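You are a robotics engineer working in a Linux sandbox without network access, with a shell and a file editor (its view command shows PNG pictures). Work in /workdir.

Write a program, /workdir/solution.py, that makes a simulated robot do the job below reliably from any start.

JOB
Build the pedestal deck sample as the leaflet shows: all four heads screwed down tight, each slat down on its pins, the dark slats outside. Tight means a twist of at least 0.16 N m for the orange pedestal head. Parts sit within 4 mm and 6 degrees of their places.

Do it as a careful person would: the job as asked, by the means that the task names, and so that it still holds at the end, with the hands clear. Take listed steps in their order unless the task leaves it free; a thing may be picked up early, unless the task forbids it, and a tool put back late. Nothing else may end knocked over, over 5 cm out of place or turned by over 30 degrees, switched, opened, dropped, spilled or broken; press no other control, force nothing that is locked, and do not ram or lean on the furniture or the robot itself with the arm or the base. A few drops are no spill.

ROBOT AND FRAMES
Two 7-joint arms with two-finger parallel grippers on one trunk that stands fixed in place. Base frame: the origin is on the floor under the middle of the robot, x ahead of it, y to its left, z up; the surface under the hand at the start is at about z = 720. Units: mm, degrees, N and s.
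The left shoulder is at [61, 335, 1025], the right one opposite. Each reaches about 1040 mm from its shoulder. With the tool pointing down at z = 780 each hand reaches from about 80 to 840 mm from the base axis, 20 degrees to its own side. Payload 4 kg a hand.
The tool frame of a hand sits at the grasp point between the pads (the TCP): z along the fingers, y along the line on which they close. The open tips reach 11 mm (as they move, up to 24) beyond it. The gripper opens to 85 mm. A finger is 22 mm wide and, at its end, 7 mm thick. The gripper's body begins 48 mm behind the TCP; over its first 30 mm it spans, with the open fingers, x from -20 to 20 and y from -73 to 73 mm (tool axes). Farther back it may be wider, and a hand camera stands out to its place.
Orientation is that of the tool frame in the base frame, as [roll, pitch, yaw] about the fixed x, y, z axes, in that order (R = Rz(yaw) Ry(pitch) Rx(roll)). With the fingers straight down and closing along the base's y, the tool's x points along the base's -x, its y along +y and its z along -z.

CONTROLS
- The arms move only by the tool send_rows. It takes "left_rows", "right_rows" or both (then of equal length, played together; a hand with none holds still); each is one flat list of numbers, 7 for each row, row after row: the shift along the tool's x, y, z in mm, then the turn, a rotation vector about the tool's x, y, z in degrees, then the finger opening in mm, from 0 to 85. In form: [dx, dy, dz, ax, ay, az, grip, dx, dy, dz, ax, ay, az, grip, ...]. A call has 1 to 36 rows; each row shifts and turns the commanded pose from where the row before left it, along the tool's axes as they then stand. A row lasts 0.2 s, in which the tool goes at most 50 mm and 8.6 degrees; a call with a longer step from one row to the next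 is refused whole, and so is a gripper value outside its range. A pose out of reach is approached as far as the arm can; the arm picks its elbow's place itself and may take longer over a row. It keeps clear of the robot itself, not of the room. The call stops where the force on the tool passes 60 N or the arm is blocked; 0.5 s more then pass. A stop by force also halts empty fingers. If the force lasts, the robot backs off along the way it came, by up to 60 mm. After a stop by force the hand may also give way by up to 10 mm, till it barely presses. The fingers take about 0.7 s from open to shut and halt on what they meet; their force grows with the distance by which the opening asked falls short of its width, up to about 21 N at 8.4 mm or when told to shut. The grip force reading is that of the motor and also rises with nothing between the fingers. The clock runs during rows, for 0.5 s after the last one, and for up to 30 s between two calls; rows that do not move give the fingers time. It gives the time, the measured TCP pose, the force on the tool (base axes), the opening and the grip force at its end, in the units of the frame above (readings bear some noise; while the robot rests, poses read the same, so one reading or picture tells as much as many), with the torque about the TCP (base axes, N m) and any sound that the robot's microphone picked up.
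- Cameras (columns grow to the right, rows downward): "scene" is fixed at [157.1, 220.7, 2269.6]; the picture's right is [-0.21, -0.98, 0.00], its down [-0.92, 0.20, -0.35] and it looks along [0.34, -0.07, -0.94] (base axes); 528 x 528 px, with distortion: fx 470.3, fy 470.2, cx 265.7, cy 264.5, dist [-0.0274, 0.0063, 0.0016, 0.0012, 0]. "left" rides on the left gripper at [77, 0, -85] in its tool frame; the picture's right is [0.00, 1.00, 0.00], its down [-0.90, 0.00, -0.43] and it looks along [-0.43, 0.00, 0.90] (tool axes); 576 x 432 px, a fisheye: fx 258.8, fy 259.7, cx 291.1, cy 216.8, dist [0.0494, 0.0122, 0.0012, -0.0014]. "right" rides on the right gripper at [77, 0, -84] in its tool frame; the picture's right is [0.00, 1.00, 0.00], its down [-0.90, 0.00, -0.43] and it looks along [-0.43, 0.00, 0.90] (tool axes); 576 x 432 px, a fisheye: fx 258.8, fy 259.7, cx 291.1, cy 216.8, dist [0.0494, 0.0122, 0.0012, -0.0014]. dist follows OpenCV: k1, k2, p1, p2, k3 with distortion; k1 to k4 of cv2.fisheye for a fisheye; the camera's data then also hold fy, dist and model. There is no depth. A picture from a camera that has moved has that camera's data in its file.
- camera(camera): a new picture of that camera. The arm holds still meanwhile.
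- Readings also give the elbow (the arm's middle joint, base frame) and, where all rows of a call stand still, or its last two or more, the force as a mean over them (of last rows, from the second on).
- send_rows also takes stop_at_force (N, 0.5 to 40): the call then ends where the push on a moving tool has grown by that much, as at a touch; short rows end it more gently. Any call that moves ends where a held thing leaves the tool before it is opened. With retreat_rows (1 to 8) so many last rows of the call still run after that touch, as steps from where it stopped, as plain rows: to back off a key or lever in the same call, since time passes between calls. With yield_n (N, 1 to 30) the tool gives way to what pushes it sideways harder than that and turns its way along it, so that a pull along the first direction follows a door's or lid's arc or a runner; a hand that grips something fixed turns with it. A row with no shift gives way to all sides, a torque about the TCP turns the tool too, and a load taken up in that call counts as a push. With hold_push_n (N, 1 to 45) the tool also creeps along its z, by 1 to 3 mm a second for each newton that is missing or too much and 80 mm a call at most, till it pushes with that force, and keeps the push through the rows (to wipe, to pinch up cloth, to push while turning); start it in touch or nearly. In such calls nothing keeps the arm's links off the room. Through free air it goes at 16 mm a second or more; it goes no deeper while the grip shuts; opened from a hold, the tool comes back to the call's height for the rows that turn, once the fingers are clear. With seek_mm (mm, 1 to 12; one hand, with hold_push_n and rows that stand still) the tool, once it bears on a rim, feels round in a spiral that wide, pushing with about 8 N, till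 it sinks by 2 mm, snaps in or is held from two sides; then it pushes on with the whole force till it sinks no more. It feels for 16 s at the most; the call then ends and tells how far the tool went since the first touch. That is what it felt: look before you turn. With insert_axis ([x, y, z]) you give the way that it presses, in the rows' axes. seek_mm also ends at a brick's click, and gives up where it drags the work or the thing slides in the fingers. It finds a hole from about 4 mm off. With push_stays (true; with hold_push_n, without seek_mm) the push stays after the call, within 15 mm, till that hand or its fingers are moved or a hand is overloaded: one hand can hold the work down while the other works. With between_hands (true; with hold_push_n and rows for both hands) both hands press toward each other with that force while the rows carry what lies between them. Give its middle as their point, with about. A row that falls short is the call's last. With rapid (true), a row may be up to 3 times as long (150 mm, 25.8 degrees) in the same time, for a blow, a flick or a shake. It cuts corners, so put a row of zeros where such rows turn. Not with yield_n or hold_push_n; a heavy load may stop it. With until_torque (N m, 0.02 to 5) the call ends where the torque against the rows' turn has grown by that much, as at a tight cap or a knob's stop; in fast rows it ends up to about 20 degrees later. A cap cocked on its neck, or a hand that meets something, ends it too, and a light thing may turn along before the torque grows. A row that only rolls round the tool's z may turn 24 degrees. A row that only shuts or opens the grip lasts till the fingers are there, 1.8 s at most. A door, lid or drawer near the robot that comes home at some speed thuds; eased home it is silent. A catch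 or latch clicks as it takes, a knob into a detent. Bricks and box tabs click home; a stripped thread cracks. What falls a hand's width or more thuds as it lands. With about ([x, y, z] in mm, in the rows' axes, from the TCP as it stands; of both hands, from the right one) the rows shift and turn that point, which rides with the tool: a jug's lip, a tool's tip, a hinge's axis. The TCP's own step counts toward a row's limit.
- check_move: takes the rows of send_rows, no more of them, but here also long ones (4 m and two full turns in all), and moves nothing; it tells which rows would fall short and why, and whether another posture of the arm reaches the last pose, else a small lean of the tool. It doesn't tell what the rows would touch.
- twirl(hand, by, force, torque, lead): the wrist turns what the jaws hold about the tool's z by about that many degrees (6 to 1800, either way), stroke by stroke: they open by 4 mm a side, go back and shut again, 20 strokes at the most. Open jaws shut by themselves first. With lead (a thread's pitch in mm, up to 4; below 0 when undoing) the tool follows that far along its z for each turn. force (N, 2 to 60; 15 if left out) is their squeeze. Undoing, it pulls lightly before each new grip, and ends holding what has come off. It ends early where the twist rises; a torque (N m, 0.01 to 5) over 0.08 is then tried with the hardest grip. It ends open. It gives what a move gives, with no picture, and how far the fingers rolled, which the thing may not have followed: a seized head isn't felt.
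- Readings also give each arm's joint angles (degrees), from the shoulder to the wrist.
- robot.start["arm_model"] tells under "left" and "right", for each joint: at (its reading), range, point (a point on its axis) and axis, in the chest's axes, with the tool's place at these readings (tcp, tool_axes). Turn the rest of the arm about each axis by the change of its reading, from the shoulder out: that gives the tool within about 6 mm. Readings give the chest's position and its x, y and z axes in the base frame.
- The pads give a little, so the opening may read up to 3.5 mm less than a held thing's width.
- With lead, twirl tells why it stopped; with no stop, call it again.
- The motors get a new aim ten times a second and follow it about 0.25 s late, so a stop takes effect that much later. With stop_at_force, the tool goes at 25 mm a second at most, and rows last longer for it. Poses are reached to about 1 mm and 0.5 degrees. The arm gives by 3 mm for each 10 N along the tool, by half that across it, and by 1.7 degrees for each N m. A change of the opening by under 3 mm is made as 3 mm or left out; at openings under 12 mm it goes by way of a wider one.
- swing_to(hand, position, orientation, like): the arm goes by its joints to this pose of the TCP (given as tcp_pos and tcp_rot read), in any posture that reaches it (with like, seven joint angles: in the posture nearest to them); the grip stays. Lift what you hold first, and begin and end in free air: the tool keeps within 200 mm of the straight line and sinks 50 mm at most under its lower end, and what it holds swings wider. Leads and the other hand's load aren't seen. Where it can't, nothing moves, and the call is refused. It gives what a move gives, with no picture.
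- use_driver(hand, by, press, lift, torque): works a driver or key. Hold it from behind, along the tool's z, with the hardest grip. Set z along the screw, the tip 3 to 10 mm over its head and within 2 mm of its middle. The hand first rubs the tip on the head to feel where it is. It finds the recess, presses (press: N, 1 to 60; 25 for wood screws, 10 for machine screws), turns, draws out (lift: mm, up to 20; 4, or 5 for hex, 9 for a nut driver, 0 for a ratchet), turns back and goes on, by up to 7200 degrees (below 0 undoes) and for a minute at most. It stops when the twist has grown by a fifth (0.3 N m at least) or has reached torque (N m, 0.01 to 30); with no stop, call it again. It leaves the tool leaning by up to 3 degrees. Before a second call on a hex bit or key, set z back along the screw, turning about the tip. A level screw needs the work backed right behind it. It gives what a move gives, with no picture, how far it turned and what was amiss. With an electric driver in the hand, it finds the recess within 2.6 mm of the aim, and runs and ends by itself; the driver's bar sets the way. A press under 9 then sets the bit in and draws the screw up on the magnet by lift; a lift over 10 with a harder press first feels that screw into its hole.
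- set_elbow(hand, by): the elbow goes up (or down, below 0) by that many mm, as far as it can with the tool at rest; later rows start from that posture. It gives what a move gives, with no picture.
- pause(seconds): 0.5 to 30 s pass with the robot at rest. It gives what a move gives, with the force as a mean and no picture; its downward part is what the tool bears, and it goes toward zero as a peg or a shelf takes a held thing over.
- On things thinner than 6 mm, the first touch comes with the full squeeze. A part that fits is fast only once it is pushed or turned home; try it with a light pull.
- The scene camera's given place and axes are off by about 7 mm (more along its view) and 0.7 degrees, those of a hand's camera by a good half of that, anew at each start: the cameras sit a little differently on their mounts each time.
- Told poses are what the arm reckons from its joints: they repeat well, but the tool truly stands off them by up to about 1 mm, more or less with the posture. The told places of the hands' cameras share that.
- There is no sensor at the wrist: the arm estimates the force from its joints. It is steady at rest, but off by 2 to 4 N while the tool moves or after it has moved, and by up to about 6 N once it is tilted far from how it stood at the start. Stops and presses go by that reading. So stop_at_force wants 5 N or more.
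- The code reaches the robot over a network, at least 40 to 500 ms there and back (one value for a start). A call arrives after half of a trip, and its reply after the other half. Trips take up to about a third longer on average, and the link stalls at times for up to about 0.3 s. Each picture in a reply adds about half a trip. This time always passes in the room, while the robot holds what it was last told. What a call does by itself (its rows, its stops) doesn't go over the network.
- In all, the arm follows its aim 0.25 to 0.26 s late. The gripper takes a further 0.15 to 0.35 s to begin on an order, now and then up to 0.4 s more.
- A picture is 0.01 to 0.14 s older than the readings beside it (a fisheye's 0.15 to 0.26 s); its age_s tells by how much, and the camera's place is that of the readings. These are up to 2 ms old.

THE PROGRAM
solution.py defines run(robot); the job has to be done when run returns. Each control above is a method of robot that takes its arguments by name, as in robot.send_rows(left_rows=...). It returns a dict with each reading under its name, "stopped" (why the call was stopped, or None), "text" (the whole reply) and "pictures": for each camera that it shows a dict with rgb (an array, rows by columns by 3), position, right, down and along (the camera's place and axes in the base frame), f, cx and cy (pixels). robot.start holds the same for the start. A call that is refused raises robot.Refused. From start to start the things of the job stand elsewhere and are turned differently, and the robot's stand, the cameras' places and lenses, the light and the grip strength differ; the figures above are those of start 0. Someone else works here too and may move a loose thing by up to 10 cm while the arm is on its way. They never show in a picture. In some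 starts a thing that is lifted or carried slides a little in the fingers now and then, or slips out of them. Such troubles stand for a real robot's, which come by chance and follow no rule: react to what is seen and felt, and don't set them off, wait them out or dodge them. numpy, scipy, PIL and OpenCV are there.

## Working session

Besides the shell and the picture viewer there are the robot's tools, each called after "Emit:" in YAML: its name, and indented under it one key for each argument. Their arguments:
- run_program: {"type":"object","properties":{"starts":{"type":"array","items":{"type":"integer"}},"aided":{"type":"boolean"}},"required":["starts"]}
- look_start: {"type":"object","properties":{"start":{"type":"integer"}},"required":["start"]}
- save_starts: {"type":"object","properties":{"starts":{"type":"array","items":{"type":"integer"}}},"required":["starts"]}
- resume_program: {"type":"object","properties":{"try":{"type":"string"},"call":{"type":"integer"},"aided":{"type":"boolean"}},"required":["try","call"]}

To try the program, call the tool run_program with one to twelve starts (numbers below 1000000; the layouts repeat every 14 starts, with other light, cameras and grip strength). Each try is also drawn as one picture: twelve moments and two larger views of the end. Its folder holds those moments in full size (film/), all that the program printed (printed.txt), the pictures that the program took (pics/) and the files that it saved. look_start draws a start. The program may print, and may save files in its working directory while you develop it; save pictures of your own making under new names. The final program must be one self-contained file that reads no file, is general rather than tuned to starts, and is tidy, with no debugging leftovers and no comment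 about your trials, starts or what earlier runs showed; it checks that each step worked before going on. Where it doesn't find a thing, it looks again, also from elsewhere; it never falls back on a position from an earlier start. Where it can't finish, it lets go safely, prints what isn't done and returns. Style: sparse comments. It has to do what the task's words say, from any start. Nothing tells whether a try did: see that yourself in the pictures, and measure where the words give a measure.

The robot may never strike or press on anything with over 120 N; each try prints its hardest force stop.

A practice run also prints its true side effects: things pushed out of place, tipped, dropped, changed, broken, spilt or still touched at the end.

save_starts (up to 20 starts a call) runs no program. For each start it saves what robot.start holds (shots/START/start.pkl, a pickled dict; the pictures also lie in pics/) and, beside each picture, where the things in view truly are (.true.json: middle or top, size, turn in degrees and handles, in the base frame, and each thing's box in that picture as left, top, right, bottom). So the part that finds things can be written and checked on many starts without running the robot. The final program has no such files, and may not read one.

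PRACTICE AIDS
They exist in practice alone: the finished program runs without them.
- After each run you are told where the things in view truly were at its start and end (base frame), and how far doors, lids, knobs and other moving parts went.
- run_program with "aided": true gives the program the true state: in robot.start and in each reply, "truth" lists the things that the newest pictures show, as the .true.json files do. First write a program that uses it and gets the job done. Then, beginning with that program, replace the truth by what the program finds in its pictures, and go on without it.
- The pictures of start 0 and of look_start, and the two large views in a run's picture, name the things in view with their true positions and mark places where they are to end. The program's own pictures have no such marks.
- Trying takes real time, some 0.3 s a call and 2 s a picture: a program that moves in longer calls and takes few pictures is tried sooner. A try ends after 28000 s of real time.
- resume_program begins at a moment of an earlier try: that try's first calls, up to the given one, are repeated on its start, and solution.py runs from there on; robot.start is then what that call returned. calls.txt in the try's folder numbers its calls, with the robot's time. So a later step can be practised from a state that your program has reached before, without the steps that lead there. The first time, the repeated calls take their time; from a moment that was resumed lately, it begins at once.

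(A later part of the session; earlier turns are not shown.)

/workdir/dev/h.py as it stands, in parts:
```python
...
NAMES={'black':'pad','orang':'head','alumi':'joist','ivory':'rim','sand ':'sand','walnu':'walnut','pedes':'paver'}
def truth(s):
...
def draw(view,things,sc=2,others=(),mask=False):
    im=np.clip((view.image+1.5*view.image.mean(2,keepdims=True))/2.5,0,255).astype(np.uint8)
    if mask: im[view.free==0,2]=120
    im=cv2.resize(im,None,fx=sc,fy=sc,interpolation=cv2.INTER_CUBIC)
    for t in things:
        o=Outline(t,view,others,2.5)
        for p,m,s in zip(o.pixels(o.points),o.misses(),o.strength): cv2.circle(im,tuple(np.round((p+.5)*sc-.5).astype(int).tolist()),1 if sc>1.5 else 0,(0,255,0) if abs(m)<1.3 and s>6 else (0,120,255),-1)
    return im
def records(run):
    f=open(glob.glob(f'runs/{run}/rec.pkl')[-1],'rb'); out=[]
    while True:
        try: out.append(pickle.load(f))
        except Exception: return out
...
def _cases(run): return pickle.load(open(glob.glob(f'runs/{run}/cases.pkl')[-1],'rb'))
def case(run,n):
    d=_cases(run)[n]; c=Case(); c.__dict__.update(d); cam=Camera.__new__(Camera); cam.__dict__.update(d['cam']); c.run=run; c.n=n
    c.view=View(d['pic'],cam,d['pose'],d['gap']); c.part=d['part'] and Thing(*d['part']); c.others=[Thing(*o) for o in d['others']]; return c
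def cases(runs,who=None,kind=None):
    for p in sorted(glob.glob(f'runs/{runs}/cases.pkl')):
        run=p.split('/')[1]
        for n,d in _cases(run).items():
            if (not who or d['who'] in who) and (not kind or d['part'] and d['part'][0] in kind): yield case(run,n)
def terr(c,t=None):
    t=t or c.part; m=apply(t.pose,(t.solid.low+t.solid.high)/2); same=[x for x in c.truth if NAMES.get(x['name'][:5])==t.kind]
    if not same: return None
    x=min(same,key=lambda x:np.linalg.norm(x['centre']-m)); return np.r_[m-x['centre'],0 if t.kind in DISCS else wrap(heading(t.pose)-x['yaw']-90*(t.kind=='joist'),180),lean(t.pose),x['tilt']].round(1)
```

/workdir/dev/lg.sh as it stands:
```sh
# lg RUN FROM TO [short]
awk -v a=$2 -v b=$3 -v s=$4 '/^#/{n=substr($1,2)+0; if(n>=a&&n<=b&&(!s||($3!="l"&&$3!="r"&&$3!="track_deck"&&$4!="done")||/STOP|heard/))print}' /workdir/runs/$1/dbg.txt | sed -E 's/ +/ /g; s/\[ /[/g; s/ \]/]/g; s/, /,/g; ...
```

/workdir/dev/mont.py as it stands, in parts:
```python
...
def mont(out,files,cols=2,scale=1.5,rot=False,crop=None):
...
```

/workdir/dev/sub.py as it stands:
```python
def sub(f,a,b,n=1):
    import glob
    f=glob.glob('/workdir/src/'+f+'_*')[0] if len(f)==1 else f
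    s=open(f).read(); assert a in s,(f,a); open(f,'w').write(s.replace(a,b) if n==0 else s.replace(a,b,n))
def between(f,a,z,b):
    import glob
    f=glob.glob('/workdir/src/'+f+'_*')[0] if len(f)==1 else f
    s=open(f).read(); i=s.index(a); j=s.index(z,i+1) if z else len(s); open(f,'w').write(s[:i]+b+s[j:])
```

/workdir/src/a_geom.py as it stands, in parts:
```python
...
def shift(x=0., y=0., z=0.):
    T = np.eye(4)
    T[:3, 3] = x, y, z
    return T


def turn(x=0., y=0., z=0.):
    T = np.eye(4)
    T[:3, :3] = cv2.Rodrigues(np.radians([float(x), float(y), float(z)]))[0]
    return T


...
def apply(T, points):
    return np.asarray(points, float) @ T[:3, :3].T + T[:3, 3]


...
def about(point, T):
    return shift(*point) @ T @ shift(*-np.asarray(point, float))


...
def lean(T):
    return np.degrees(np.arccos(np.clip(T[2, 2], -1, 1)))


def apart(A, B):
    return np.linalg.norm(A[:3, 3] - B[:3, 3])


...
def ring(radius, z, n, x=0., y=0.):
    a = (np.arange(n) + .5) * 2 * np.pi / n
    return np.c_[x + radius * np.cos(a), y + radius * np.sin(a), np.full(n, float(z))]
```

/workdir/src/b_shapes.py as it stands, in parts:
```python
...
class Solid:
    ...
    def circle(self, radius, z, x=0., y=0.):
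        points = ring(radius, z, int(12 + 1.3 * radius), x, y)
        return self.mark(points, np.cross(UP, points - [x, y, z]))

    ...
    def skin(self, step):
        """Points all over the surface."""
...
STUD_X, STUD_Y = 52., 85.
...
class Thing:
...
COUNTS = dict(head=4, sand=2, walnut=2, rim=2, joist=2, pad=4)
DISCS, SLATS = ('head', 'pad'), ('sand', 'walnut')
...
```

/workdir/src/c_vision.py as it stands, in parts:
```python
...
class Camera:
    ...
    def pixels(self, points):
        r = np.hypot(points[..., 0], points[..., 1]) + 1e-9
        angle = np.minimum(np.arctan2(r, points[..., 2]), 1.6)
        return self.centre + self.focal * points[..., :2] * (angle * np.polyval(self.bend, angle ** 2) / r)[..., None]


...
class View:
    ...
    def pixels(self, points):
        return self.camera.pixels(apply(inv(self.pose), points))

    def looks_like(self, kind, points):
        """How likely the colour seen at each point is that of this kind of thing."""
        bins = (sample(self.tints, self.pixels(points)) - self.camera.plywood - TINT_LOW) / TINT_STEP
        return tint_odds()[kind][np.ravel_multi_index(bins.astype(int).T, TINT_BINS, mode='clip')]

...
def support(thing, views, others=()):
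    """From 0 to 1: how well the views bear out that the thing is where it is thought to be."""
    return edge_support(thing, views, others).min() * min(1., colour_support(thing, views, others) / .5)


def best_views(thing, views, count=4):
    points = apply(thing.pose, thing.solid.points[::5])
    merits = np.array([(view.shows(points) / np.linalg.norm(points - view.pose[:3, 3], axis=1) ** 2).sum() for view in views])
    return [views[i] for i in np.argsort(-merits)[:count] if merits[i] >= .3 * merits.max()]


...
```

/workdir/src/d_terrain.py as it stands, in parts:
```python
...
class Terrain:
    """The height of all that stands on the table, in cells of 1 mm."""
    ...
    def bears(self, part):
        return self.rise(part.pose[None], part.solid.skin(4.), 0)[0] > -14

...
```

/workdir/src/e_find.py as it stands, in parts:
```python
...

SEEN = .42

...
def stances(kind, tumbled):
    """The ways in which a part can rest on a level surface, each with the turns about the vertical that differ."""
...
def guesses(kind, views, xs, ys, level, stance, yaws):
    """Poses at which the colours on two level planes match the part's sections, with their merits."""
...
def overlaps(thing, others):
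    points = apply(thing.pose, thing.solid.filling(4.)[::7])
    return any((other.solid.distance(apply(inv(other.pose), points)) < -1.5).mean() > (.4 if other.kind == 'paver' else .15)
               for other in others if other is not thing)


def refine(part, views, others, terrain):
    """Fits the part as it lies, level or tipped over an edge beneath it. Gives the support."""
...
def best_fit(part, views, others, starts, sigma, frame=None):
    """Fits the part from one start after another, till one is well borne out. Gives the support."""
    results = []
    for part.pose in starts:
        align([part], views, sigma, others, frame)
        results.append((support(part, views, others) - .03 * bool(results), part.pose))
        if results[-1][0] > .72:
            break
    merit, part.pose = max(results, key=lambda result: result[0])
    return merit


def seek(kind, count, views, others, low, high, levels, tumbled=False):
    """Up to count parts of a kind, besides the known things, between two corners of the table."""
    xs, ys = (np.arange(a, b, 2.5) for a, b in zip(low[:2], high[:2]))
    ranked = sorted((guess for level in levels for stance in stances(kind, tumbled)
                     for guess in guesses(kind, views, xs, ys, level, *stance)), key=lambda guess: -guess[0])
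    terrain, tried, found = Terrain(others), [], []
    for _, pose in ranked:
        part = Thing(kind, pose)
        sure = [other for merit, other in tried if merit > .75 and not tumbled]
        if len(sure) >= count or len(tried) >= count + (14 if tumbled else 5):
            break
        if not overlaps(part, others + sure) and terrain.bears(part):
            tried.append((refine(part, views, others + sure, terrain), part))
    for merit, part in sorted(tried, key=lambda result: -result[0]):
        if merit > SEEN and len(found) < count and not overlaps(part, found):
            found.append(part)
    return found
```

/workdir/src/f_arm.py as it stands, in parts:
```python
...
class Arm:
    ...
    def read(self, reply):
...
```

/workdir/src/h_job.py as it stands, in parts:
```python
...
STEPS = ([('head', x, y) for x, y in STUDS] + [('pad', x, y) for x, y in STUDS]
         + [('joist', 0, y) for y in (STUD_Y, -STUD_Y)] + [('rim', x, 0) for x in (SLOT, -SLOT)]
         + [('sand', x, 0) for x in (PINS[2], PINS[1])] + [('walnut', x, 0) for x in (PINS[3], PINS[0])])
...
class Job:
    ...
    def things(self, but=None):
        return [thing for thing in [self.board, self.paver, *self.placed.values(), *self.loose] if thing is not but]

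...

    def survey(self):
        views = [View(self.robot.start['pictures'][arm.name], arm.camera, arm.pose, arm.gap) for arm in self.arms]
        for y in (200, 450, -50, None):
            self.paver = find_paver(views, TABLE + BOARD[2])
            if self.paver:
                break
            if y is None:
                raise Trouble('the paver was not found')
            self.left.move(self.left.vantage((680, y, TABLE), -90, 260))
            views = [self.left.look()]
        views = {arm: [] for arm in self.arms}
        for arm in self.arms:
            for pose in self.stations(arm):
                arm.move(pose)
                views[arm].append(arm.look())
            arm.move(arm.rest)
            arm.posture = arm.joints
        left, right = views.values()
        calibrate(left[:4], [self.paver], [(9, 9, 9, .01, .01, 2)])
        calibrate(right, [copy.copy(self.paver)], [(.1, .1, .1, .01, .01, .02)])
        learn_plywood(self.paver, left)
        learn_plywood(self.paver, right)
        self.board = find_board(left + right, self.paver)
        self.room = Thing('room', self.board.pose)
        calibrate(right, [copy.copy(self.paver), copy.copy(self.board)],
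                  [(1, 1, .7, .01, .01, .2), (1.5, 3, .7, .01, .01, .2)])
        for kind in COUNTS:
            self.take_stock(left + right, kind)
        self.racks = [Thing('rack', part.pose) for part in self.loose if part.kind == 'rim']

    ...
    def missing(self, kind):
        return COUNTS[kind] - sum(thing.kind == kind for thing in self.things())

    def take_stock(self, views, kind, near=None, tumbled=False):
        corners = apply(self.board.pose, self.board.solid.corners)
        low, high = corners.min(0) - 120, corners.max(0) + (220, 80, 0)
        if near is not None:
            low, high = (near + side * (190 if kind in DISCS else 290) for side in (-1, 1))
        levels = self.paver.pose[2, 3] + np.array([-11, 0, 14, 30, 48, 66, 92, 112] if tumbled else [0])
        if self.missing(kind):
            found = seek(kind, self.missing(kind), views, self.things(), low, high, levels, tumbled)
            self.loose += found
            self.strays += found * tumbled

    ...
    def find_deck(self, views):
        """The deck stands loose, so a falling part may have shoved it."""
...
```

```bash
cd /workdir; export OMP_NUM_THREADS=1 OPENBLAS_NUM_THREADS=1; df -h /workdir | tail -1; (nohup python3 dev/rp.py 014_start31 014_start33 014_start36 014_start37 014_start28 014_start32 014_start38 014_start35 014_start29 014_start39 014_start30 014_start34 > /tmp/rp14.txt 2>&1 &) ; for s in 28 29 30 31 32 33 34 35 36 37 38 39; do echo "== $s"; cut -c1-90 runs/014_start$s/printed.txt | uniq -c | head -30 | sed 's/Trying again: //; s/^ *//' | tr '\n' '|'; echo; done
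```

```text
/dev/vda        252G  4.5G   77G   6% /
== 28
1 practice drops {'head': 2, 'pad': 2}|2 a head left the fingers.|1 the left arm did not get there (out of reach).|2 a head lies awkwardly.|1 a head did not go into its seat.|1 a head lies awkwardly.|3 the seat of a head is out of reach.|1 Not done: head, head, head, head, pad, pad, pad, pad, joist, joist, rim, rim, sand, sand, |1 END clock 510.5 cpu 120|
== 29
1 practice drops {'head': 2, 'pad': 2}|2 a head left the fingers.|3 a head is not where it was.|1 a head did not go into its seat.|2 a head lies awkwardly.|2 a head did not go into its seat.|1 Not done: head, head, head, head, pad, pad, pad, pad, joist, joist, rim, rim, sand, sand, |1 END clock 572.7 cpu 117|
== 30
1 practice drops {'rim': 1, 'sand': 1, 'walnut': 1}|2 a rim left the fingers.|1 a walnut left the fingers.|1 a sand left the fingers.|2 a walnut left the fingers.|1 a walnut is not where it was.|1 the fingers did not get round a walnut.|1 The deck sample is built.|1 END clock 1328.2 cpu 149|
== 31
1 practice drops {'head': 2, 'pad': 2}|2 a head left the fingers.|2 a head is not where it was.|4 a head lies awkwardly.|1 a head is not where it was.|1 a head lies awkwardly.|1 Not done: head, head, head, head, pad, pad, pad, pad, joist, joist, rim, rim, sand, sand, |1 END clock 444.4 cpu 128|
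== 32
1 practice drops {'head': 2, 'pad': 2}|8 a head left the fingers.|1 a head is not where it was.|1 a head does not sit right.|1 No head was found.|1 Not done: head, pad, pad, pad, pad, joist, joist, rim, rim, sand, sand, walnut, walnut|1 END clock 925.3 cpu 132|
== 33
1 practice drops {'sand': 2, 'walnut': 2}|1 the left arm did not get there (out of reach).|1 a rim does not sit right.|1 a sand left the fingers.|1 a walnut left the fingers.|1 a sand left the fingers.|1 a walnut left the fingers.|2 a walnut is not where it was.|1 a walnut does not sit in the fingers as it did.|1 a walnut left the fingers.|5 a walnut does not sit in the fingers as it did.|1 Not done: walnut, walnut|1 END clock 1560.5 cpu 160|
== 34
1 practice drops {'rim': 1, 'sand': 1, 'walnut': 1}|1 a head is not where it was.|2 a rim left the fingers.|1 a walnut left the fingers.|1 a sand left the fingers.|1 a walnut left the fingers.|1 a walnut cannot be seated as it is held.|1 a walnut left the fingers.|1 a walnut lies awkwardly.|1 The deck sample is built.|1 END clock 1433.8 cpu 139|
== 35
1 practice drops {'head': 2, 'pad': 2}|2 a head left the fingers.|1 a head lies otherwise than it seemed.|1 a head left the fingers.|2 a head lies awkwardly.|1 a head is not where it was.|1 a head lies awkwardly.|1 a head is not where it was.|1 a head lies awkwardly.|1 a head is not where it was.|1 a head lies awkwardly.|1 a head is not where it was.|1 Not done: head, head, head, pad, pad, pad, pad, joist, joist, rim, rim, sand, sand, walnut|1 END clock 631.4 cpu 114|
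== 36
1 practice drops {'head': 2, 'pad': 2}|1 a head left the fingers.|2 a head is not where it was.|2 a head lies awkwardly.|4 a head is not where it was.|1 a head left the fingers.|1 Not done: head, head, head, head, pad, pad, pad, pad, joist, joist, rim, rim, sand, sand, |1 END clock 502.1 cpu 149|
== 37
1 practice drops {'rim': 1, 'sand': 1, 'walnut': 1}|2 a rim left the fingers.|1 a walnut left the fingers.|1 a sand left the fingers.|9 a sand lies awkwardly.|1 Not done: sand, walnut, walnut|1 END clock 1362.8 cpu 151|
== 38
1 practice drops {'sand': 2, 'walnut': 2}|2 a sand left the fingers.|8 a sand lies awkwardly.|1 Not done: sand, sand, walnut, walnut|1 END clock 1296.6 cpu 115|
== 39
1 practice drops {'head': 2, 'pad': 2}|4 a head left the fingers.|1 a head did not go into its seat.|1 the left arm did not get there (out of reach).|6 a head did not go into its seat.|1 Not done: head, head, head, pad, pad, pad, pad, joist, joist, rim, rim, sand, sand, walnut|1 END clock 1064.6 cpu 151|
```

View /workdir/start0/pics/000_scene.png

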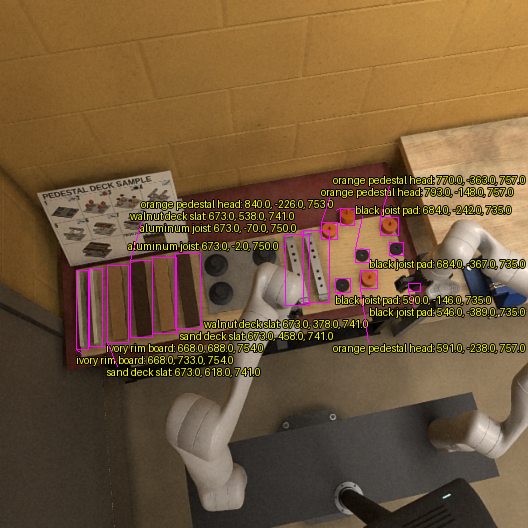

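```bash
cd /workdir; for r in runs/01[0-4]_*; do [ -f $r/dbg.txt ] && { echo -n "$(basename $r): "; awk '/INJECTED/{inj=1; next} /left the fingers/{ if(!inj) printf "%s %s %s(%s) | ", $1,$2,$6,$4; inj=0}' $r/dbg.txt; tail -1 $r/printed.txt; }; done; echo; grep -c "hand_over done" runs/014_*/dbg.txt | tr '\n' ' '; echo; grep -h "!! hand_over" runs/014_*/dbg.txt
```

```text
010_start0: #295 t627 head(travel) | END clock 831.8 cpu 82
010_start1: END clock 275.1 cpu 27
010_start12: END clock 582.5 cpu 25
010_start13: END clock 340.0 cpu 26
012_start0: #293 t799 pad(pick) | END clock 1665.9 cpu 495
012_start1: #156 t388 head(travel) | END clock 968.1 cpu 35
012_start12: #257 t713 pad(travel) | END clock 1015.0 cpu 41
012_start13: #393 t1099 rim(travel) | END clock 1280.9 cpu 126
013_start0: #61 t1111 sand(travel) | END clock 1295.3 cpu 30
014_start28: END clock 510.5 cpu 120
014_start29: END clock 572.7 cpu 117
014_start30: END clock 1328.2 cpu 149
014_start31: END clock 444.4 cpu 128
014_start32: END clock 925.3 cpu 132
014_start33: END clock 1560.5 cpu 160
014_start34: END clock 1433.8 cpu 139
014_start35: END clock 631.4 cpu 114
014_start36: END clock 502.1 cpu 149
014_start37: END clock 1362.8 cpu 151
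014_start38: END clock 1296.6 cpu 115
014_start39: END clock 1064.6 cpu 151

runs/014_start28/dbg.txt:0 runs/014_start29/dbg.txt:0 runs/014_start30/dbg.txt:0 runs/014_start31/dbg.txt:0 runs/014_start32/dbg.txt:0 runs/014_start33/dbg.txt:0 runs/014_start34/dbg.txt:1 runs/014_start35/dbg.txt:0 runs/014_start36/dbg.txt:0 runs/014_start37/dbg.txt:0 runs/014_start38/dbg.txt:0 runs/014_start39/dbg.txt:0 
```

```bash
cd /workdir; grep -n "!!\|STEP\|INJECTED" runs/014_start33/dbg.txt | cut -c1-110 | cut -d: -f2- | tail -32
```

```text
#124 t353 STEP ('head', -52.0, 85.0)
#184 t526 STEP ('head', -52.0, -85.0)
#244 t694 STEP ('pad', 52.0, 85.0)
#261 t724 STEP ('pad', 52.0, -85.0)
#276 t752 STEP ('pad', -52.0, 85.0)
#311 t815 STEP ('pad', -52.0, -85.0)
#346 t877 STEP ('joist', 0, 85.0)
#366 t910 STEP ('joist', 0, -85.0)
#380 t933 STEP ('rim', 114.0, 0)
#399 t972 !! press the left arm did not get there (out of reach)
#403 t981 !! fit_part a rim does not sit right
#417 t1023 STEP ('rim', -114.0, 0)
#431 t1051 STEP ('sand', 26.0, 0)
#441 t1073 INJECTED sand [714. 184. 845.]
#441 t1073 !! insert a sand left the fingers
#452 t1105 STEP ('sand', -26.0, 0)
#459 t1121 INJECTED walnut [631. 615. 769.]
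#459 t1121 !! travel a walnut left the fingers
#472 t1157 INJECTED sand [662. 184. 863.]
#472 t1157 !! travel a sand left the fingers
#483 t1188 STEP ('walnut', 78.0, 0)
#490 t1204 INJECTED walnut [750. 215. 870.]
#490 t1204 !! travel a walnut left the fingers
#498 t1229 !! pick a walnut is not where it was
#506 t1255 !! pick a walnut is not where it was
#532 t1315 !! measure_hold a walnut does not sit in the fingers as it did
#534 t1320 INJECTED walnut [687. 434. 762.]
#548 t1358 !! measure_hold a walnut does not sit in the fingers as it did
#567 t1404 !! measure_hold a walnut does not sit in the fingers as it did
#586 t1451 !! measure_hold a walnut does not sit in the fingers as it did
#605 t1498 !! measure_hold a walnut does not sit in the fingers as it did
#624 t1545 !! measure_hold a walnut does not sit in the fingers as it did
```

```bash
cd /workdir; sh dev/lg.sh 014_start33 388 416; cat /tmp/rp14.txt
```

```text
#388 t951 measure_hold merit 0.84 moved [-0.1 -0.6 -0.6] [0.1 -2.2 0.1]; rim at [796.3 184.4 853.2] yaw -90.9 lean 7.3 | err [0.3 0.4 -1.8] yaw 0.1 tilt 7
#388 t951 track_deck [688.6 184.4 730.5] -0.41
#389 t953 l 5 to [797.3 154.9 866.9] err [-0.3 0.3 0.6] 0.3 gap 12.0 F [-0.1,0.6,-1.4] j [-36 18 83 74] t 0.04
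#390 t957 l 14 to [797.3 154.9 844.4] err [0.6 -0.1 4.] 0.5 gap 12.0 F [-0.9,0.5,4.0] j [-35 21 80 73] t 0.07
#391 t959 l 2 to [797.3 154.9 844.4] err [0.6 -0.1 3.9] 0.8 gap 28.0 F [0.0,0.2,-0.2] j [-35 21 81 74] t 0.08
#392 t960 l 4 to [800.7 154.6 848.3] err [0.5 0.5 0.1] 0.1 gap 28.0 F [-0.1,0.7,-0.6] j [-36 26 76 72] t -0.03
#393 t962 l 4 to [791.3 154.7 903.3] err [0.1 0.2 1.] 0.1 gap 28.0 F [-0.3,0.9,0.3] j [-36 24 81 72] t 0.01
#393 t962 insert done
#394 t963 l 3 to [732.7 155.9 904.3] err [-0.1 0.4 0.2] 0.1 gap 28.0 F [1.4,0.9,-0.3] j [-36 51 68 65] t -0.16
#395 t963 track_deck [689. 184.1 730.4] -0.60
#395 t963 inspect [3.4 0.5] merit 0.80 moved [0.4 -1.2 2.9] [-1.7 0.3 -0.4]; rim at [802.2 182.9 820.3] yaw 88.9 lean 1.7 | err [0.2 -0.1 2.3] yaw -0.1 tilt 0
#396 t965 l 3 to [799. 184.2 899.8] err [-0.3 -0.3 -0.3] 0.2 gap 0.0 F [0.2,1.3,0.2] j [-32 21 83 74] t -0.04
#397 t966 l 2 to [799. 184.2 884.8] err [-0.1 0.2 0.2] 0.2 gap 0.0 F [1.1,1.2,-0.1] j [-32 24 81 73] t 0.01
#398 t970 l 17 to [799. 184.2 854.8] err [1.6 0.1 9.7] 0.7 gap 0.0 F [-0.4,1.0,8.3] j [-32 28 77 72] t 0.04
#399 t972 l 3 to [799. 184.2 914.8] err [-1.2 0.9 -8.5] 0.5 gap 70.8 F [1.4,1.3,0.5] j [-31 18 86 75] t -0.15
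#399 t972 !! press the left arm did not get there (out of reach)
#400 t974 l 5 to [762.2 192.1 1014.9] err [0.8 -0. -1.3] 0.1 gap 70.8 F [1.7,0.5,-2.6] j [-31 16 96 76] t 0.03
#401 t979 untangle [-14.0,-6.8,-3.7,118.8,-0.4,67.7,10.5]
#402 t981 l 7 to [299.2 114.2 1015.2] err [0.2 -0.4 -0.1] 0.4 gap 70.8 F [0.5,1.2,-1.2] j [-34 107 68 -46] t 0.0
#403 t981 track_deck [689. 184.1 730.4] -0.60
#403 t981 inspect [inf inf] merit 0.00 moved [0. 0. -0.] [0. -0. 0.]; rim at [803.1 183.4 817.3] yaw 89.1 lean 0.0 | err [1.1 0.4 -0.7] yaw -0.9 tilt 0
#403 t981 !! fit_part a rim does not sit right
#404 t986 l 14 to [770.3 214. 957.3] err [0.3 0.1 -1.4] 0.3 gap 85.1 F [-0.3,0.5,0.7] j [-33 27 87 79] t -0.17
#406 t989 l 12 to [751.2 193.6 955.6] err [0.2 0.3 -0.7] 0.2 gap 85.1 F [1.1,1.1,0.1] j [-24 31 86 -7] t -0.1
#408 t992 l 12 to [761.1 167.5 957.3] err [-0.1 0. -1.] 0.4 gap 85.1 F [0.1,1.3,-0.7] j [-11 28 84 -90] t -0.02
#409 t992 find_deck [688.8 184.3 730.] -0.46
#409 t992 take_stock 
#409 t992 search done
#410 t1010 l 2 to [728.2 176.8 956.3] err [0.5 0.5 0.7] 0.2 gap 85.1 F [0.6,-0.1,0.3] j [-14 44 76 -92] t -0.08
#411 t1010 track_deck [688.8 184.4 729.8] -0.49
#411 t1010 inspect [2.3 0.4] merit 0.72 moved [0.1 0.1 1.7] [-0.5 -0.2 0.1]; rim at [802.9 183.9 818.7] yaw 89.3 lean 0.5 | err [0.9 0.9 0.7] yaw -0.7 tilt 0
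#412 t1016 l 21 to [798.7 184.5 899.3] err [-0.4 0. -0.5] 0.5 gap 0.0 F [0.1,0.6,-0.7] j [-33 20 85 74] t -0.08
#413 t1017 l 2 to [798.7 184.5 884.3] err [-0.1 0.4 -0.7] 0.4 gap 0.0 F [0.3,0.8,-0.5] j [-36 24 82 72] t 0.0
#414 t1020 l 16 to [798.7 184.5 854.3] err [0.5 -0.2 11.9] 0.3 gap 0.0 F [-0.4,0.6,3.7] j [-35 27 78 71] t -0.18 STOP row 15 force
#415 t1022 l 3 to [798.7 184.5 914.3] err [-0.4 0.1 -0.6] 0.4 gap 70.0 F [0.6,1.4,-0.6] j [-35 17 87 74] t -0.14
#415 t1022 press 0.3
#416 t1023 l 3 to [733.7 185. 913.7] err [0. 0.1 -1.] 0.5 gap 70.0 F [0.3,0.8,-0.7] j [-36 50 72 63] t -0.04
```

```bash
cd /workdir; sh dev/lg.sh 014_start33 490 567 s | grep -v find_deck | cut -c1-150; grep -A2 "take_stock" runs/014_start33/dbg.txt | tail -32 | grep -v "^--" | cut -c1-130 | sed -E 's/ +/ /g' | grep -v "378\. "
```

```text
#490 t1204 INJECTED walnut [750. 215. 870.]
#490 t1204 !! travel a walnut left the fingers
#496 t1216 take_stock 
#498 t1229 still_there merit 0.24 moved [0. 0. 0.] [-0. 0. -0.]; walnut at [747.1 276.2 844.7] yaw 78.1 lean 11.1 | err [-0.9 0.2 -1.3] yaw 0.1 tilt 3
#498 t1229 !! pick a walnut is not where it was
#504 t1241 take_stock 
#506 t1255 still_there merit 0.02 moved [0. 0. 0.] [-0. -0. 0.]; walnut at [673.7 525.3 752.9] yaw 0.2 lean 0.2 | err [0.7 -12.7 11.9] yaw 0.2 tilt 0
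#506 t1255 !! pick a walnut is not where it was
#512 t1265 take_stock 
#514 t1282 still_there merit 0.85 moved [1.3 -1.6 0.1] [-0.3 0. 0.2]; walnut at [748.3 274.1 845.9] yaw -101.9 lean 40.1 | err [0.3 -1.9 -0.1] yaw 0.1
#516 t1287 still_there merit 0.39 moved [0. 0. 0.] [-0. -0. 0.]; walnut at [748.3 274.1 845.9] yaw -101.9 lean 40.1 | err [0.3 -1.9 -0.1] yaw -2.9 til
#517 t1289 grasp left True gap 19.9 of 20 tilt 51
#520 t1297 measure_hold merit 0.87 moved [3.2 0.3 0.5] [-0.1 0.2 3.7]; walnut at [690.4 433.7 784.1] yaw -0.4 lean 90.2 | err [4.4 0.7 0.1] yaw -0.4 t
#526 t1305 still_there merit 0.75 moved [0.1 -0.9 -0.2] [0.4 -0. 1.6]; walnut at [686.9 433.1 754.4] yaw 0.0 lean 89.6 | err [3.9 1.1 -0.6] yaw -1.0 t
#528 t1310 still_there merit 0.00 moved [0. 0. 0.] [0. -0. -0.]; walnut at [686.9 433.1 754.4] yaw 0.0 lean 89.6 | err [3.9 1.1 -0.6] yaw -1.0 tilt 90
#529 t1311 grasp left True gap 19.9 of 20 tilt 1
#532 t1315 !! measure_hold a walnut does not sit in the fingers as it did
#534 t1320 INJECTED walnut [687. 434. 762.]
#540 t1330 take_stock 
#542 t1343 still_there merit 0.75 moved [0.7 -0.4 -0.] [0.3 -0.1 -0.9]; walnut at [684. 433.5 753.9] yaw -0.0 lean 90.3 | err [1. 0.5 -1.1] yaw -0.0 t
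#544 t1348 still_there merit 0.00 moved [0. 0. 0.] [0. -0. 0.]; walnut at [684. 433.5 753.9] yaw -0.0 lean 90.3 | err [1. 0.5 -1.1] yaw -0.0 tilt 90
#545 t1350 grasp left True gap 19.9 of 20 tilt 1
#548 t1358 !! measure_hold a walnut does not sit in the fingers as it did
#558 t1376 take_stock 
#561 t1391 still_there merit 0.78 moved [0. 0.6 0.2] [0. -0.1 -0.4]; walnut at [595.2 -105.2 755.1] yaw -89.9 lean 89.8 | err [1.2 0.8 0.1] yaw 0.1 ti
#563 t1395 still_there merit 0.00 moved [0. 0. 0.] [-0. 0. 0.]; walnut at [595.2 -105.2 755.1] yaw -89.9 lean 89.8 | err [1.2 0.8 0.1] yaw 0.1 tilt 90
#564 t1397 grasp right True gap 19.9 of 20 tilt 0
#567 t1404 !! measure_hold a walnut does not sit in the fingers as it did
#496 t1216 take_stock 
 walnut at [673.2 538.9 739.5] yaw -0.2 lean 0.1 | err [ 0.2 0.9 -1.5] yaw -0.2 tilt 0
 walnut at [747.1 276.2 844.7] yaw 78.1 lean 11.1 | err [-0.9 0.2 -1.3] yaw 0.1 tilt 37
#504 t1241 take_stock 
 walnut at [673.2 538.9 739.5] yaw -0.2 lean 0.1 | err [ 0.2 0.9 -1.5] yaw -0.2 tilt 0
 walnut at [673.7 525.3 752.9] yaw 0.2 lean 0.2 | err [ 0.7 -12.7 11.9] yaw 0.2 tilt 0
#512 t1265 take_stock 
 walnut at [673.2 538.9 739.5] yaw -0.2 lean 0.1 | err [ 0.2 0.9 -1.5] yaw -0.2 tilt 0
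 walnut at [747. 275.7 845.9] yaw 78.0 lean 39.9 | err [-1. -0.3 -0.1] yaw -0.0 tilt 37
#540 t1330 take_stock 
 walnut at [673.2 538.9 739.5] yaw -0.2 lean 0.1 | err [ 0.2 0.9 -1.5] yaw -0.2 tilt 0
 walnut at [683.3 433.8 754. ] yaw 0.1 lean 90.1 | err [ 0.3 0.8 -1. ] yaw 0.1 tilt 90
#558 t1376 take_stock 
 walnut at [673.2 538.9 739.5] yaw -0.2 lean 0.1 | err [ 0.2 0.9 -1.5] yaw -0.2 tilt 0
 walnut at [ 595.1 -105.8 754.9] yaw 90.0 lean 89.8 | err [ 1.1 0.2 -0.1] yaw 0.0 tilt 90
#577 t1423 take_stock 
 walnut at [673.2 538.9 739.5] yaw -0.2 lean 0.1 | err [ 0.2 0.9 -1.5] yaw -0.2 tilt 0
 walnut at [614. -88.8 754.5] yaw 0.1 lean 90.1 | err [ 0. 0.2 -0.5] yaw 0.1 tilt 90
#596 t1470 take_stock 
 walnut at [673.2 538.9 739.5] yaw -0.2 lean 0.1 | err [ 0.2 0.9 -1.5] yaw -0.2 tilt 0
 walnut at [ 596.5 -109.6 754.2] yaw 89.9 lean 89.9 | err [ 0.5 0.4 -0.8] yaw -0.1 tilt 90
#615 t1518 take_stock 
 walnut at [673.2 538.9 739.5] yaw -0.2 lean 0.1 | err [ 0.2 0.9 -1.5] yaw -0.2 tilt 0
 walnut at [613.8 -88.3 754.4] yaw 0.1 lean 90.1 | err [ 0.8 0.7 -0.6] yaw 0.1 tilt 90
```

```bash
cd /workdir; cat /tmp/rp14.txt; cat dev/mont.py; cat > /tmp/a.py <<'E'
exec(open('dev/h.py').read())
rec=records('014_start33')
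ims=[]
for n in (536,538,540,573,575,577):
    o=rec[n][2]; 
    if rec[n][0]=='camera': ims.append(np.asarray(list(o['pictures'].values())[0]['rgb'])[60:330,110:470])
print(len(ims))
ims=[cv2.resize(i,None,fx=1.5,fy=1.5,interpolation=cv2.INTER_CUBIC) for i in ims]
cv2.imwrite('/tmp/m.png',np.vstack([np.hstack(ims[:3]),np.hstack(ims[3:])])[...,::-1])
E
python3 /tmp/a.py
```

```text
import sys,pickle
from PIL import Image
def load(f):
    return Image.fromarray(pickle.load(open(f,'rb'))['rgb']) if f.endswith('.pkl') else Image.open(f).convert('RGB')
def mont(out,files,cols=2,scale=1.5,rot=False,crop=None):
    ims=[load(f) if isinstance(f,str) else Image.fromarray(f) for f in files]
    if crop: ims=[i.crop(crop) for i in ims]
    if rot: ims=[i.rotate(180) for i in ims]
    ims=[i.resize((int(i.width*scale),int(i.height*scale)),Image.LANCZOS) for i in ims]
    w=max(i.width for i in ims);h=max(i.height for i in ims)
    m=Image.new('RGB',(w*min(cols,len(ims)),h*((len(ims)+cols-1)//cols)))
    for k,i in enumerate(ims): m.paste(i,(k%cols*w,k//cols*h))
    m.save(out)
6
```

View /tmp/m.png

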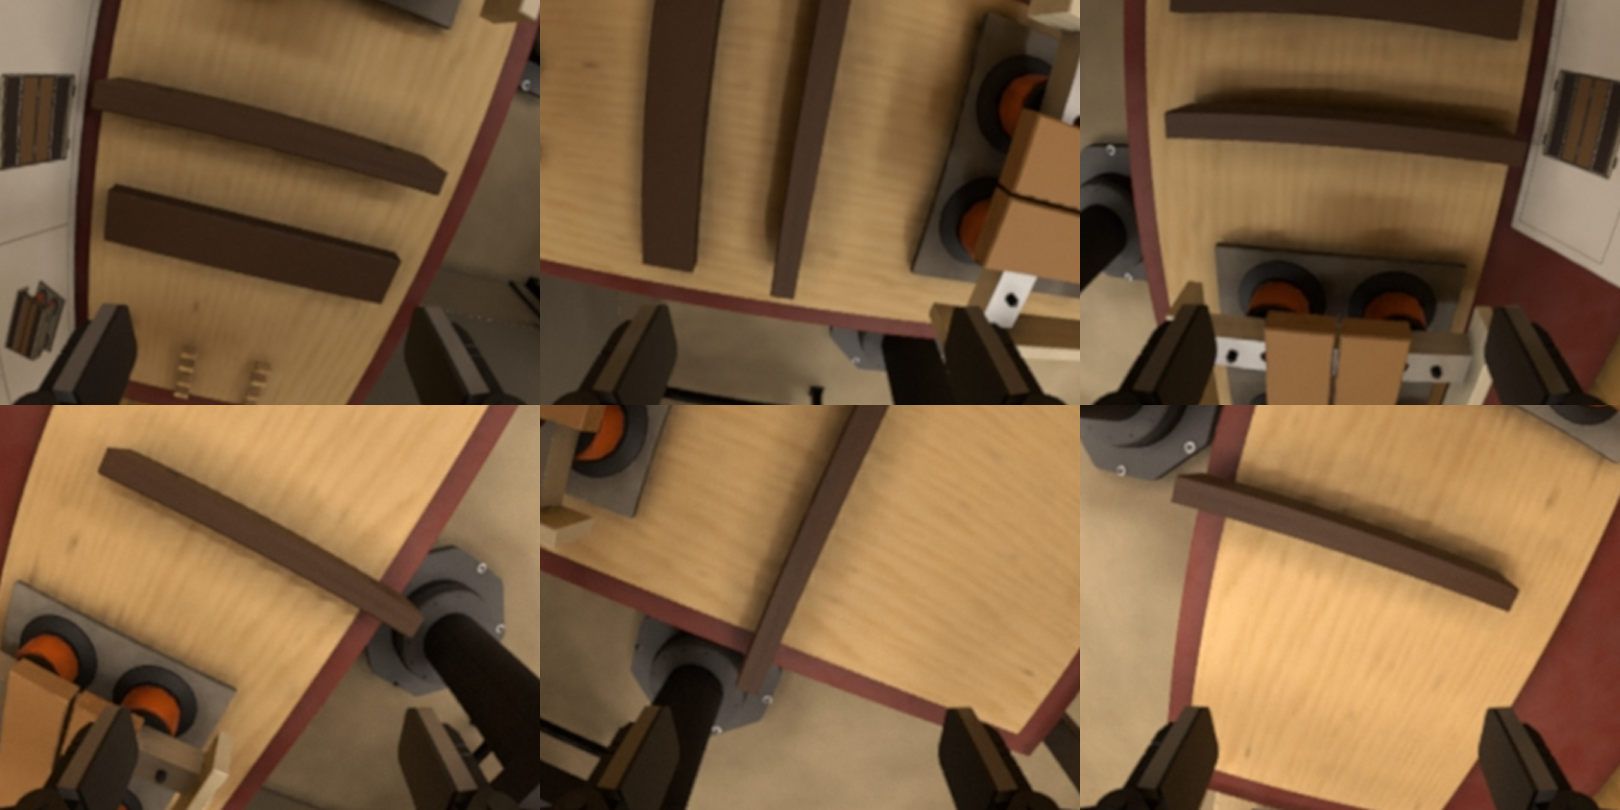

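```bash
cd /workdir; ps aux | grep rp.py | head -3; ls runs/014*/cases.pkl; sh dev/lg.sh 014_start36 26 75 s | grep -v find_deck | cut -c1-150; grep -B3 -A2 INJECTED runs/014_start36/dbg.txt | sed -E 's/ +/ /g' | cut -c1-150; cat runs/014_start36/*.txt | grep -i "head" | grep -v "^#\|Trying\|   head" | tail -5 | cut -c1-200
```

```text
agent     4749  0.0  0.0   4320  2644 ?        S    15:08   0:00 grep rp.py
runs/014_start31/cases.pkl
runs/014_start33/cases.pkl
runs/014_start36/cases.pkl
#26 t44 take_stock 
#26 t44 take_stock 
#26 t44 take_stock 
#26 t44 take_stock 
#26 t44 take_stock 
#26 t44 take_stock 
#26 t44 STEP ('head',52.0,85.0)
#28 t59 still_there merit 0.93 moved [-0.2 0.5 -0.1] [-0. -0. 0.]; head at [536.1 -140.1 756.8] yaw -30.0 lean 0.0 | err [0.1 -0.1 -0.2] yaw 0.0 tilt 
#30 t62 still_there merit 0.84 moved [-0.1 -0. 0.1] [0. -0.1 0.]; head at [536. -140.1 756.9] yaw -30.0 lean 0.0 | err [0. -0.1 -0.1] yaw 0.0 tilt 0
#31 t65 grasp left True gap 53.6 of 53 tilt 0
#33 t69 INJECTED head [588. -37. 811.]
#33 t69 !! travel a head left the fingers
#34 t72 l 12 to [600.8 -15.4 921.] err [-0.1 -0.7 0.1] 0.3 gap 85.2 F [-0.9,1.3,1.4] j [-33 47 83 74] t 0.04 heard: thud,thud
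#39 t79 take_stock 
#60 t122 take_stock 
#62 t147 still_there merit 0.28 moved [0. 0. 0.] [-0. -0. -0.]; head at [661.3 -133.2 752.2] yaw 5.6 lean 139.0 | err [-0.7 -1.2 -4.8] yaw 0.0 tilt 0
#62 t147 !! pick a head is not where it was
#68 t159 take_stock 
#70 t166 still_there merit 0.36 moved [0. 0. 0.] [-0. -0. 0.]; head at [667.1 -214.9 752.2] yaw 0.1 lean 139.0 | err [0.1 -0.9 -4.8] yaw 0.0 tilt 0
#70 t166 !! pick a head is not where it was
#31 t65 grasp left True gap 53.6 of 53 tilt 0
#32 t67 l 5 to [ 536.4 -140.3 772.7] err [ 0.3 0.1 -0.3] 0.0 gap 53.6 F [-2.0, 0.5, -0.8] j [-13 48 67 -21] t -0.13
#32 t67 pick done
#33 t69 INJECTED head [588. -37. 811.]
#33 t69 !! travel a head left the fingers
#34 t72 l 12 to [600.8 -15.4 921. ] err [-0.1 -0.7 0.1] 0.3 gap 85.2 F [-0.9, 1.3, 1.4] j [-33 47 83 74] t 0.04 heard: thud, thud
--
#194 t492 grasp left True gap 54.1 of 53 tilt 8
#195 t493 l 5 to [ 660.6 -130.7 773.5] err [-0.2 0.4 0.8] 0.1 gap 54.1 F [-2.1, 1.7, 1.3] j [-26 25 74 2] t 0.04
#195 t493 pick done
#196 t498 INJECTED head [740. 268. 815.]
#196 t498 !! travel a head left the fingers
#197 t501 l 12 to [ 300.1 369.8 1014.8] err [-0.2 -1.5 -1.4] 0.1 gap 60.0 F [0.0, -0.8, 1.1] j [-28 118 68 15] t 0.1
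practice drops {'head': 2, 'pad': 2}
Not done: head, head, head, head, pad, pad, pad, pad, joist, joist, rim, rim, sand, sand, walnut, walnut
```

```bash
cd /workdir; cat dev/sub.py; cat > dev/sb.py <<'E'
# search bench: python3 dev/sb.py 'RUNGLOB' [n ...]
exec(open('dev/h.py').read())
def centre(t): return apply(t.pose,(t.solid.low+t.solid.high)/2)
def triples(g):
    for p in sorted(glob.glob(f'runs/{g}/cases.pkl')):
        run=p.split('/')[1]; C=_cases(run); ns=sorted(C); groups=[]
        for a,n in zip([None]+ns,ns):
            if C[n]['who']!='look_from': continue
            if a is None or C[a]['who']!='look_from' or n-a>3: groups.append([])
            groups[-1].append(n)
        for gr in groups:
            if len(gr)>=3: yield run,gr[:3]
        _cases.cache_clear()
def setup(run,ns):
    cs=[case(run,n) for n in ns]; tr={}
    for c in cs:
        for t in (c.truth['things'] if isinstance(c.truth,dict) else c.truth): tr[tuple(t['centre'])]=t
    tr=list(tr.values()); others=[]; used=set()
    for o in cs[-1].others:
        same=[t for t in tr if NAMES.get(t['name'][:5])==o.kind and id(t) not in used]
        t=min(same,key=lambda t:np.linalg.norm(t['centre']-centre(o)),default=None)
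        if o.kind in COUNTS and t is not None and np.linalg.norm(t['centre']-centre(o))<7: used.add(id(t))
        elif o.kind in COUNTS and lean(o.pose)>5: continue
        others.append(o)
    near=np.mean([c.pose[:3,3] for c in cs],0); near[2]=731
    want=[t for t in tr if id(t) not in used and NAMES.get(t['name'][:5]) in COUNTS and np.abs(t['centre']-near)[:2].max()<170]
    return cs,others,near,want
if __name__=='__main__':
  for run,ns in triples(sys.argv[1]):
    if sys.argv[2:] and str(ns[0]) not in sys.argv[2:]: continue
    cs,others,near,want=setup(run,ns)
    job=Job.__new__(Job); job.board,job.paver=others[:2]; job.loose=others[2:]; job.placed={}; job.strays=[]
    for st in STEPS:
        if st[0] in('head','pad','joist') or ('joist',0,-STUD_Y) in job.placed:
            for o in list(job.loose):
                if o.kind==st[0] and apart(o.pose,job.seat(st)@shift(z=-12*(o.kind=='head')))<5: job.placed[st]=o; job.loose.remove(o)
    for kind in COUNTS:
        if job.missing(kind)>0:
            t0=time.process_time(); job.strays=[]; V=[c.view for c in cs]; job.find_deck(V); job.take_stock(V,kind,near,True)
            cs[-1].truth=[t for t in want if NAMES[t['name'][:5]]==kind]
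            print(run[4:],ns[0],kind,'true',[(t['centre'],t['tilt']) for t in cs[-1].truth],'found',[(terr(cs[-1],p) if cs[-1].truth else centre(p).round(),round(float(support(p,V,job.things())),2)) for p in job.strays],'%.0fs'%(time.process_time()-t0),flush=True)
            if sys.argv[2:]: mont('/tmp/m.png',[draw(v,job.strays,2,job.things()) for v in V],3,.75,crop=(220,80,930,700))
E
cp -r src /tmp/src_014; python3 - <<'E'
exec(open('dev/sub.py').read())
sub('c','''    def looks_like(self''','''    def without(self, things):
        """The view with these things blanked out."""
        view = copy.copy(self)
        view.free = self.free.copy()
        for thing in things:
            for pixel in self.pixels(apply(thing.pose, thing.solid.skin(3.))).round().astype(int).tolist():
                cv2.circle(view.free, pixel, 3, 0, -1)
        return view

    def looks_like(self''')
between('e','def seek(','ZZZZ','') if 0 else None
s=open('src/e_find.py').read(); s=s[:s.index('def seek(')]+'''def polish(part, merit, views, others):
    """Tries other leans on a part whose fit leaves doubt. Gives the support."""
    views = best_views(part, views)
    while merit < SURE:
        leans = np.vstack([ring(20, 0, 6), ring(45, 0, 8), ring(80, 0, 8), ring(170, 0, 3)])
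        if part.kind not in DISCS:
            leans = np.outer(sorted(range(-165, 181, 15), key=abs)[:12 if part.kind in SLATS else 24], part.pose[:3, 0])
        trial, starts = copy.copy(part), [about(part.middle, turn(*by)) @ part.pose for by in leans]
        better = best_fit(trial, views, others, starts, (4, 4, 4, 6, 6, 6), shift(*part.middle))
        if better < merit + .01 or overlaps(trial, others):
            break
        merit, part.pose = better, trial.pose
    return merit


def seek(kind, count, views, others, low, high, levels, seats=None):
    """Up to count parts of a kind, besides the known things, between two corners of the table.

    With seats given, the parts may have fallen: into one of those, or onto any of their sides.
    """
    xs, ys = (np.arange(a, b, 2.5) for a, b in zip(low[:2], high[:2]))
    views, fallen = [view.without(other for other in others if other.kind == kind) for view in views], seats is not None
    ranked = sorted((guess for level in levels for stance in stances(kind, fallen)
                     for guess in guesses(kind, views, xs, ys, level, *stance)), key=lambda guess: -guess[0])
    terrain, tried, found = Terrain(others), [], []
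    for seat in seats or ():
        part, starts = Thing(kind, seat), [seat @ shift(z=z) for z in (0, 5, 11)]
        tried.append((best_fit(part, best_views(part, views), others, starts, (2, 2, 3, 3, 3, 1)), part))
    for _, pose in ranked:
        part = Thing(kind, pose)
        sure = [other for merit, other in tried if merit > SURE and not fallen]
        if len(sure) >= count or len(tried) >= count + (18 if fallen else 5):
            break
        if not overlaps(part, others + sure) and terrain.bears(part):
            tried.append((refine(part, views, others + sure, terrain), part))
    tried.sort(key=lambda result: -result[0])
    for i, (merit, part) in enumerate(tried[:count + 2] * fallen):
        if merit > .15 and not overlaps(part, [other for better, other in tried if better >= SURE]):
            tried[i] = polish(part, merit, views, others), part
    for merit, part in sorted(tried, key=lambda result: -result[0]):
        if merit > SEEN and len(found) < count and not overlaps(part, found):
            found.append(part)
    return found


'''
s=s.replace("SEEN = .42","SEEN, SURE = .42, .72").replace("results[-1][0] > .72","results[-1][0] > SURE")
open('src/e_find.py','w').write(s)
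sub('h','''        if self.missing(kind):
            found = seek(kind, self.missing(kind), views, self.things(), low, high, levels, tumbled)
''','''        if self.missing(kind):
            seats = self.free_seats(kind) if tumbled else None
            found = seek(kind, self.missing(kind), views, self.things(), low, high, levels, seats)
''')
sub('h','''    def survey(self):''','''    def free_seats(self, kind):
        """The seats that a part of this kind could fall into now."""
        todo = [step for step in STEPS if step not in self.placed]
        kinds = SLATS if kind in SLATS else [kind]
        return [self.seat(step) for step in todo if step[0] in kinds and todo[0][0] in kinds]

    def survey(self):''')
E
export OMP_NUM_THREADS=1 OPENBLAS_NUM_THREADS=1; timeout 560 python3 dev/sb.py '014_start3[136]' 2>&1 | sed -E 's/array//g; s/ +/ /g; s/\.0//g'
```

```text
def sub(f,a,b,n=1):
    import glob
    f=glob.glob('/workdir/src/'+f+'_*')[0] if len(f)==1 else f
    s=open(f).read(); assert a in s,(f,a); open(f,'w').write(s.replace(a,b) if n==0 else s.replace(a,b,n))
def between(f,a,z,b):
    import glob
    f=glob.glob('/workdir/src/'+f+'_*')[0] if len(f)==1 else f
    s=open(f).read(); i=s.index(a); j=s.index(z,i+1) if z else len(s); open(f,'w').write(s[:i]+b+s[j:])
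start31 35 head true [([624, -2, 785], 0)] found [(([0.2, 0.1, 0.6, 0. , 0. , 0. ]), 0.9)] 4s
start31 50 head true [([740, 268, 794], 0)] found [(([ 0.2, -0.3, -0.9, 0. , 0.1, 0. ]), 0.83)] 7s
start31 79 head true [] found [] 2s
start31 87 head true [] found [] 2s
start31 141 head true [] found [] 2s
start33 405 rim true [([802, 183, 818], 0)] found [(([ 0.7, 0.4, 0.4, -0.6, 0.2, 0. ]), 0.89)] 19s
start33 443 sand true [([715, 184, 832], 0)] found [(([ 0.3, 0.6, -0.9, -0.5, 0.9, 0. ]), 0.91)] 13s
start33 461 walnut true [([632, 615, 741], 0)] found [(([ 0. , 0.9, -1.4, 0.2, 1.8, 0. ]), 0.81)] 9s
start33 474 sand true [([663, 185, 832], 0)] found [(([ 0. , 0.2, -1.4, -0.5, 0.1, 0. ]), 0.85)] 10s
start33 492 walnut true [([748, 276, 846], 37)] found [(([ 0.8, -0. , -1.4, 0.2, 40. , 37. ]), 0.79)] 10s
start33 500 walnut true [([748, 276, 846], 37)] found [(([ 0.8, 1.4, -1.8, 0.3, 40.8, 37. ]), 0.75)] 11s
start33 508 walnut true [] found [(([748., 275., 843.]), 0.83)] 10s
start33 536 walnut true [([683, 433, 755], 90)] found [(([ 0.3, 0.8, -1. , 0.1, 90.1, 90. ]), 0.73)] 8s
start33 554 walnut true [([594, -106, 755], 90)] found [(([ 1.1, 0.1, -0.7, 0. , 89.9, 90. ]), 0.78)] 7s
start33 573 walnut true [([614, -89, 755], 90)] found [(([-0. , 0.2, -0.4, 0.1, 90.1, 90. ]), 0.83)] 8s
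start33 592 walnut true [([596, -110, 755], 90)] found [(([ 0.5, 0.4, -0.7, -0.1, 89.9, 90. ]), 0.79)] 8s
start33 611 walnut true [([613, -89, 755], 90)] found [(([ 0.8, 0.7, -0.5, 0.1, 90.1, 90. ]), 0.84)] 8s
start36 35 head true [] found [] 3s
start36 64 head true [] found [] 2s
start36 72 head true [] found [] 2s
start36 115 head true [] found [] 2s
start36 124 head true [] found [] 2s
start36 132 head true [] found [] 2s
start36 162 head true [] found [] 2s
```

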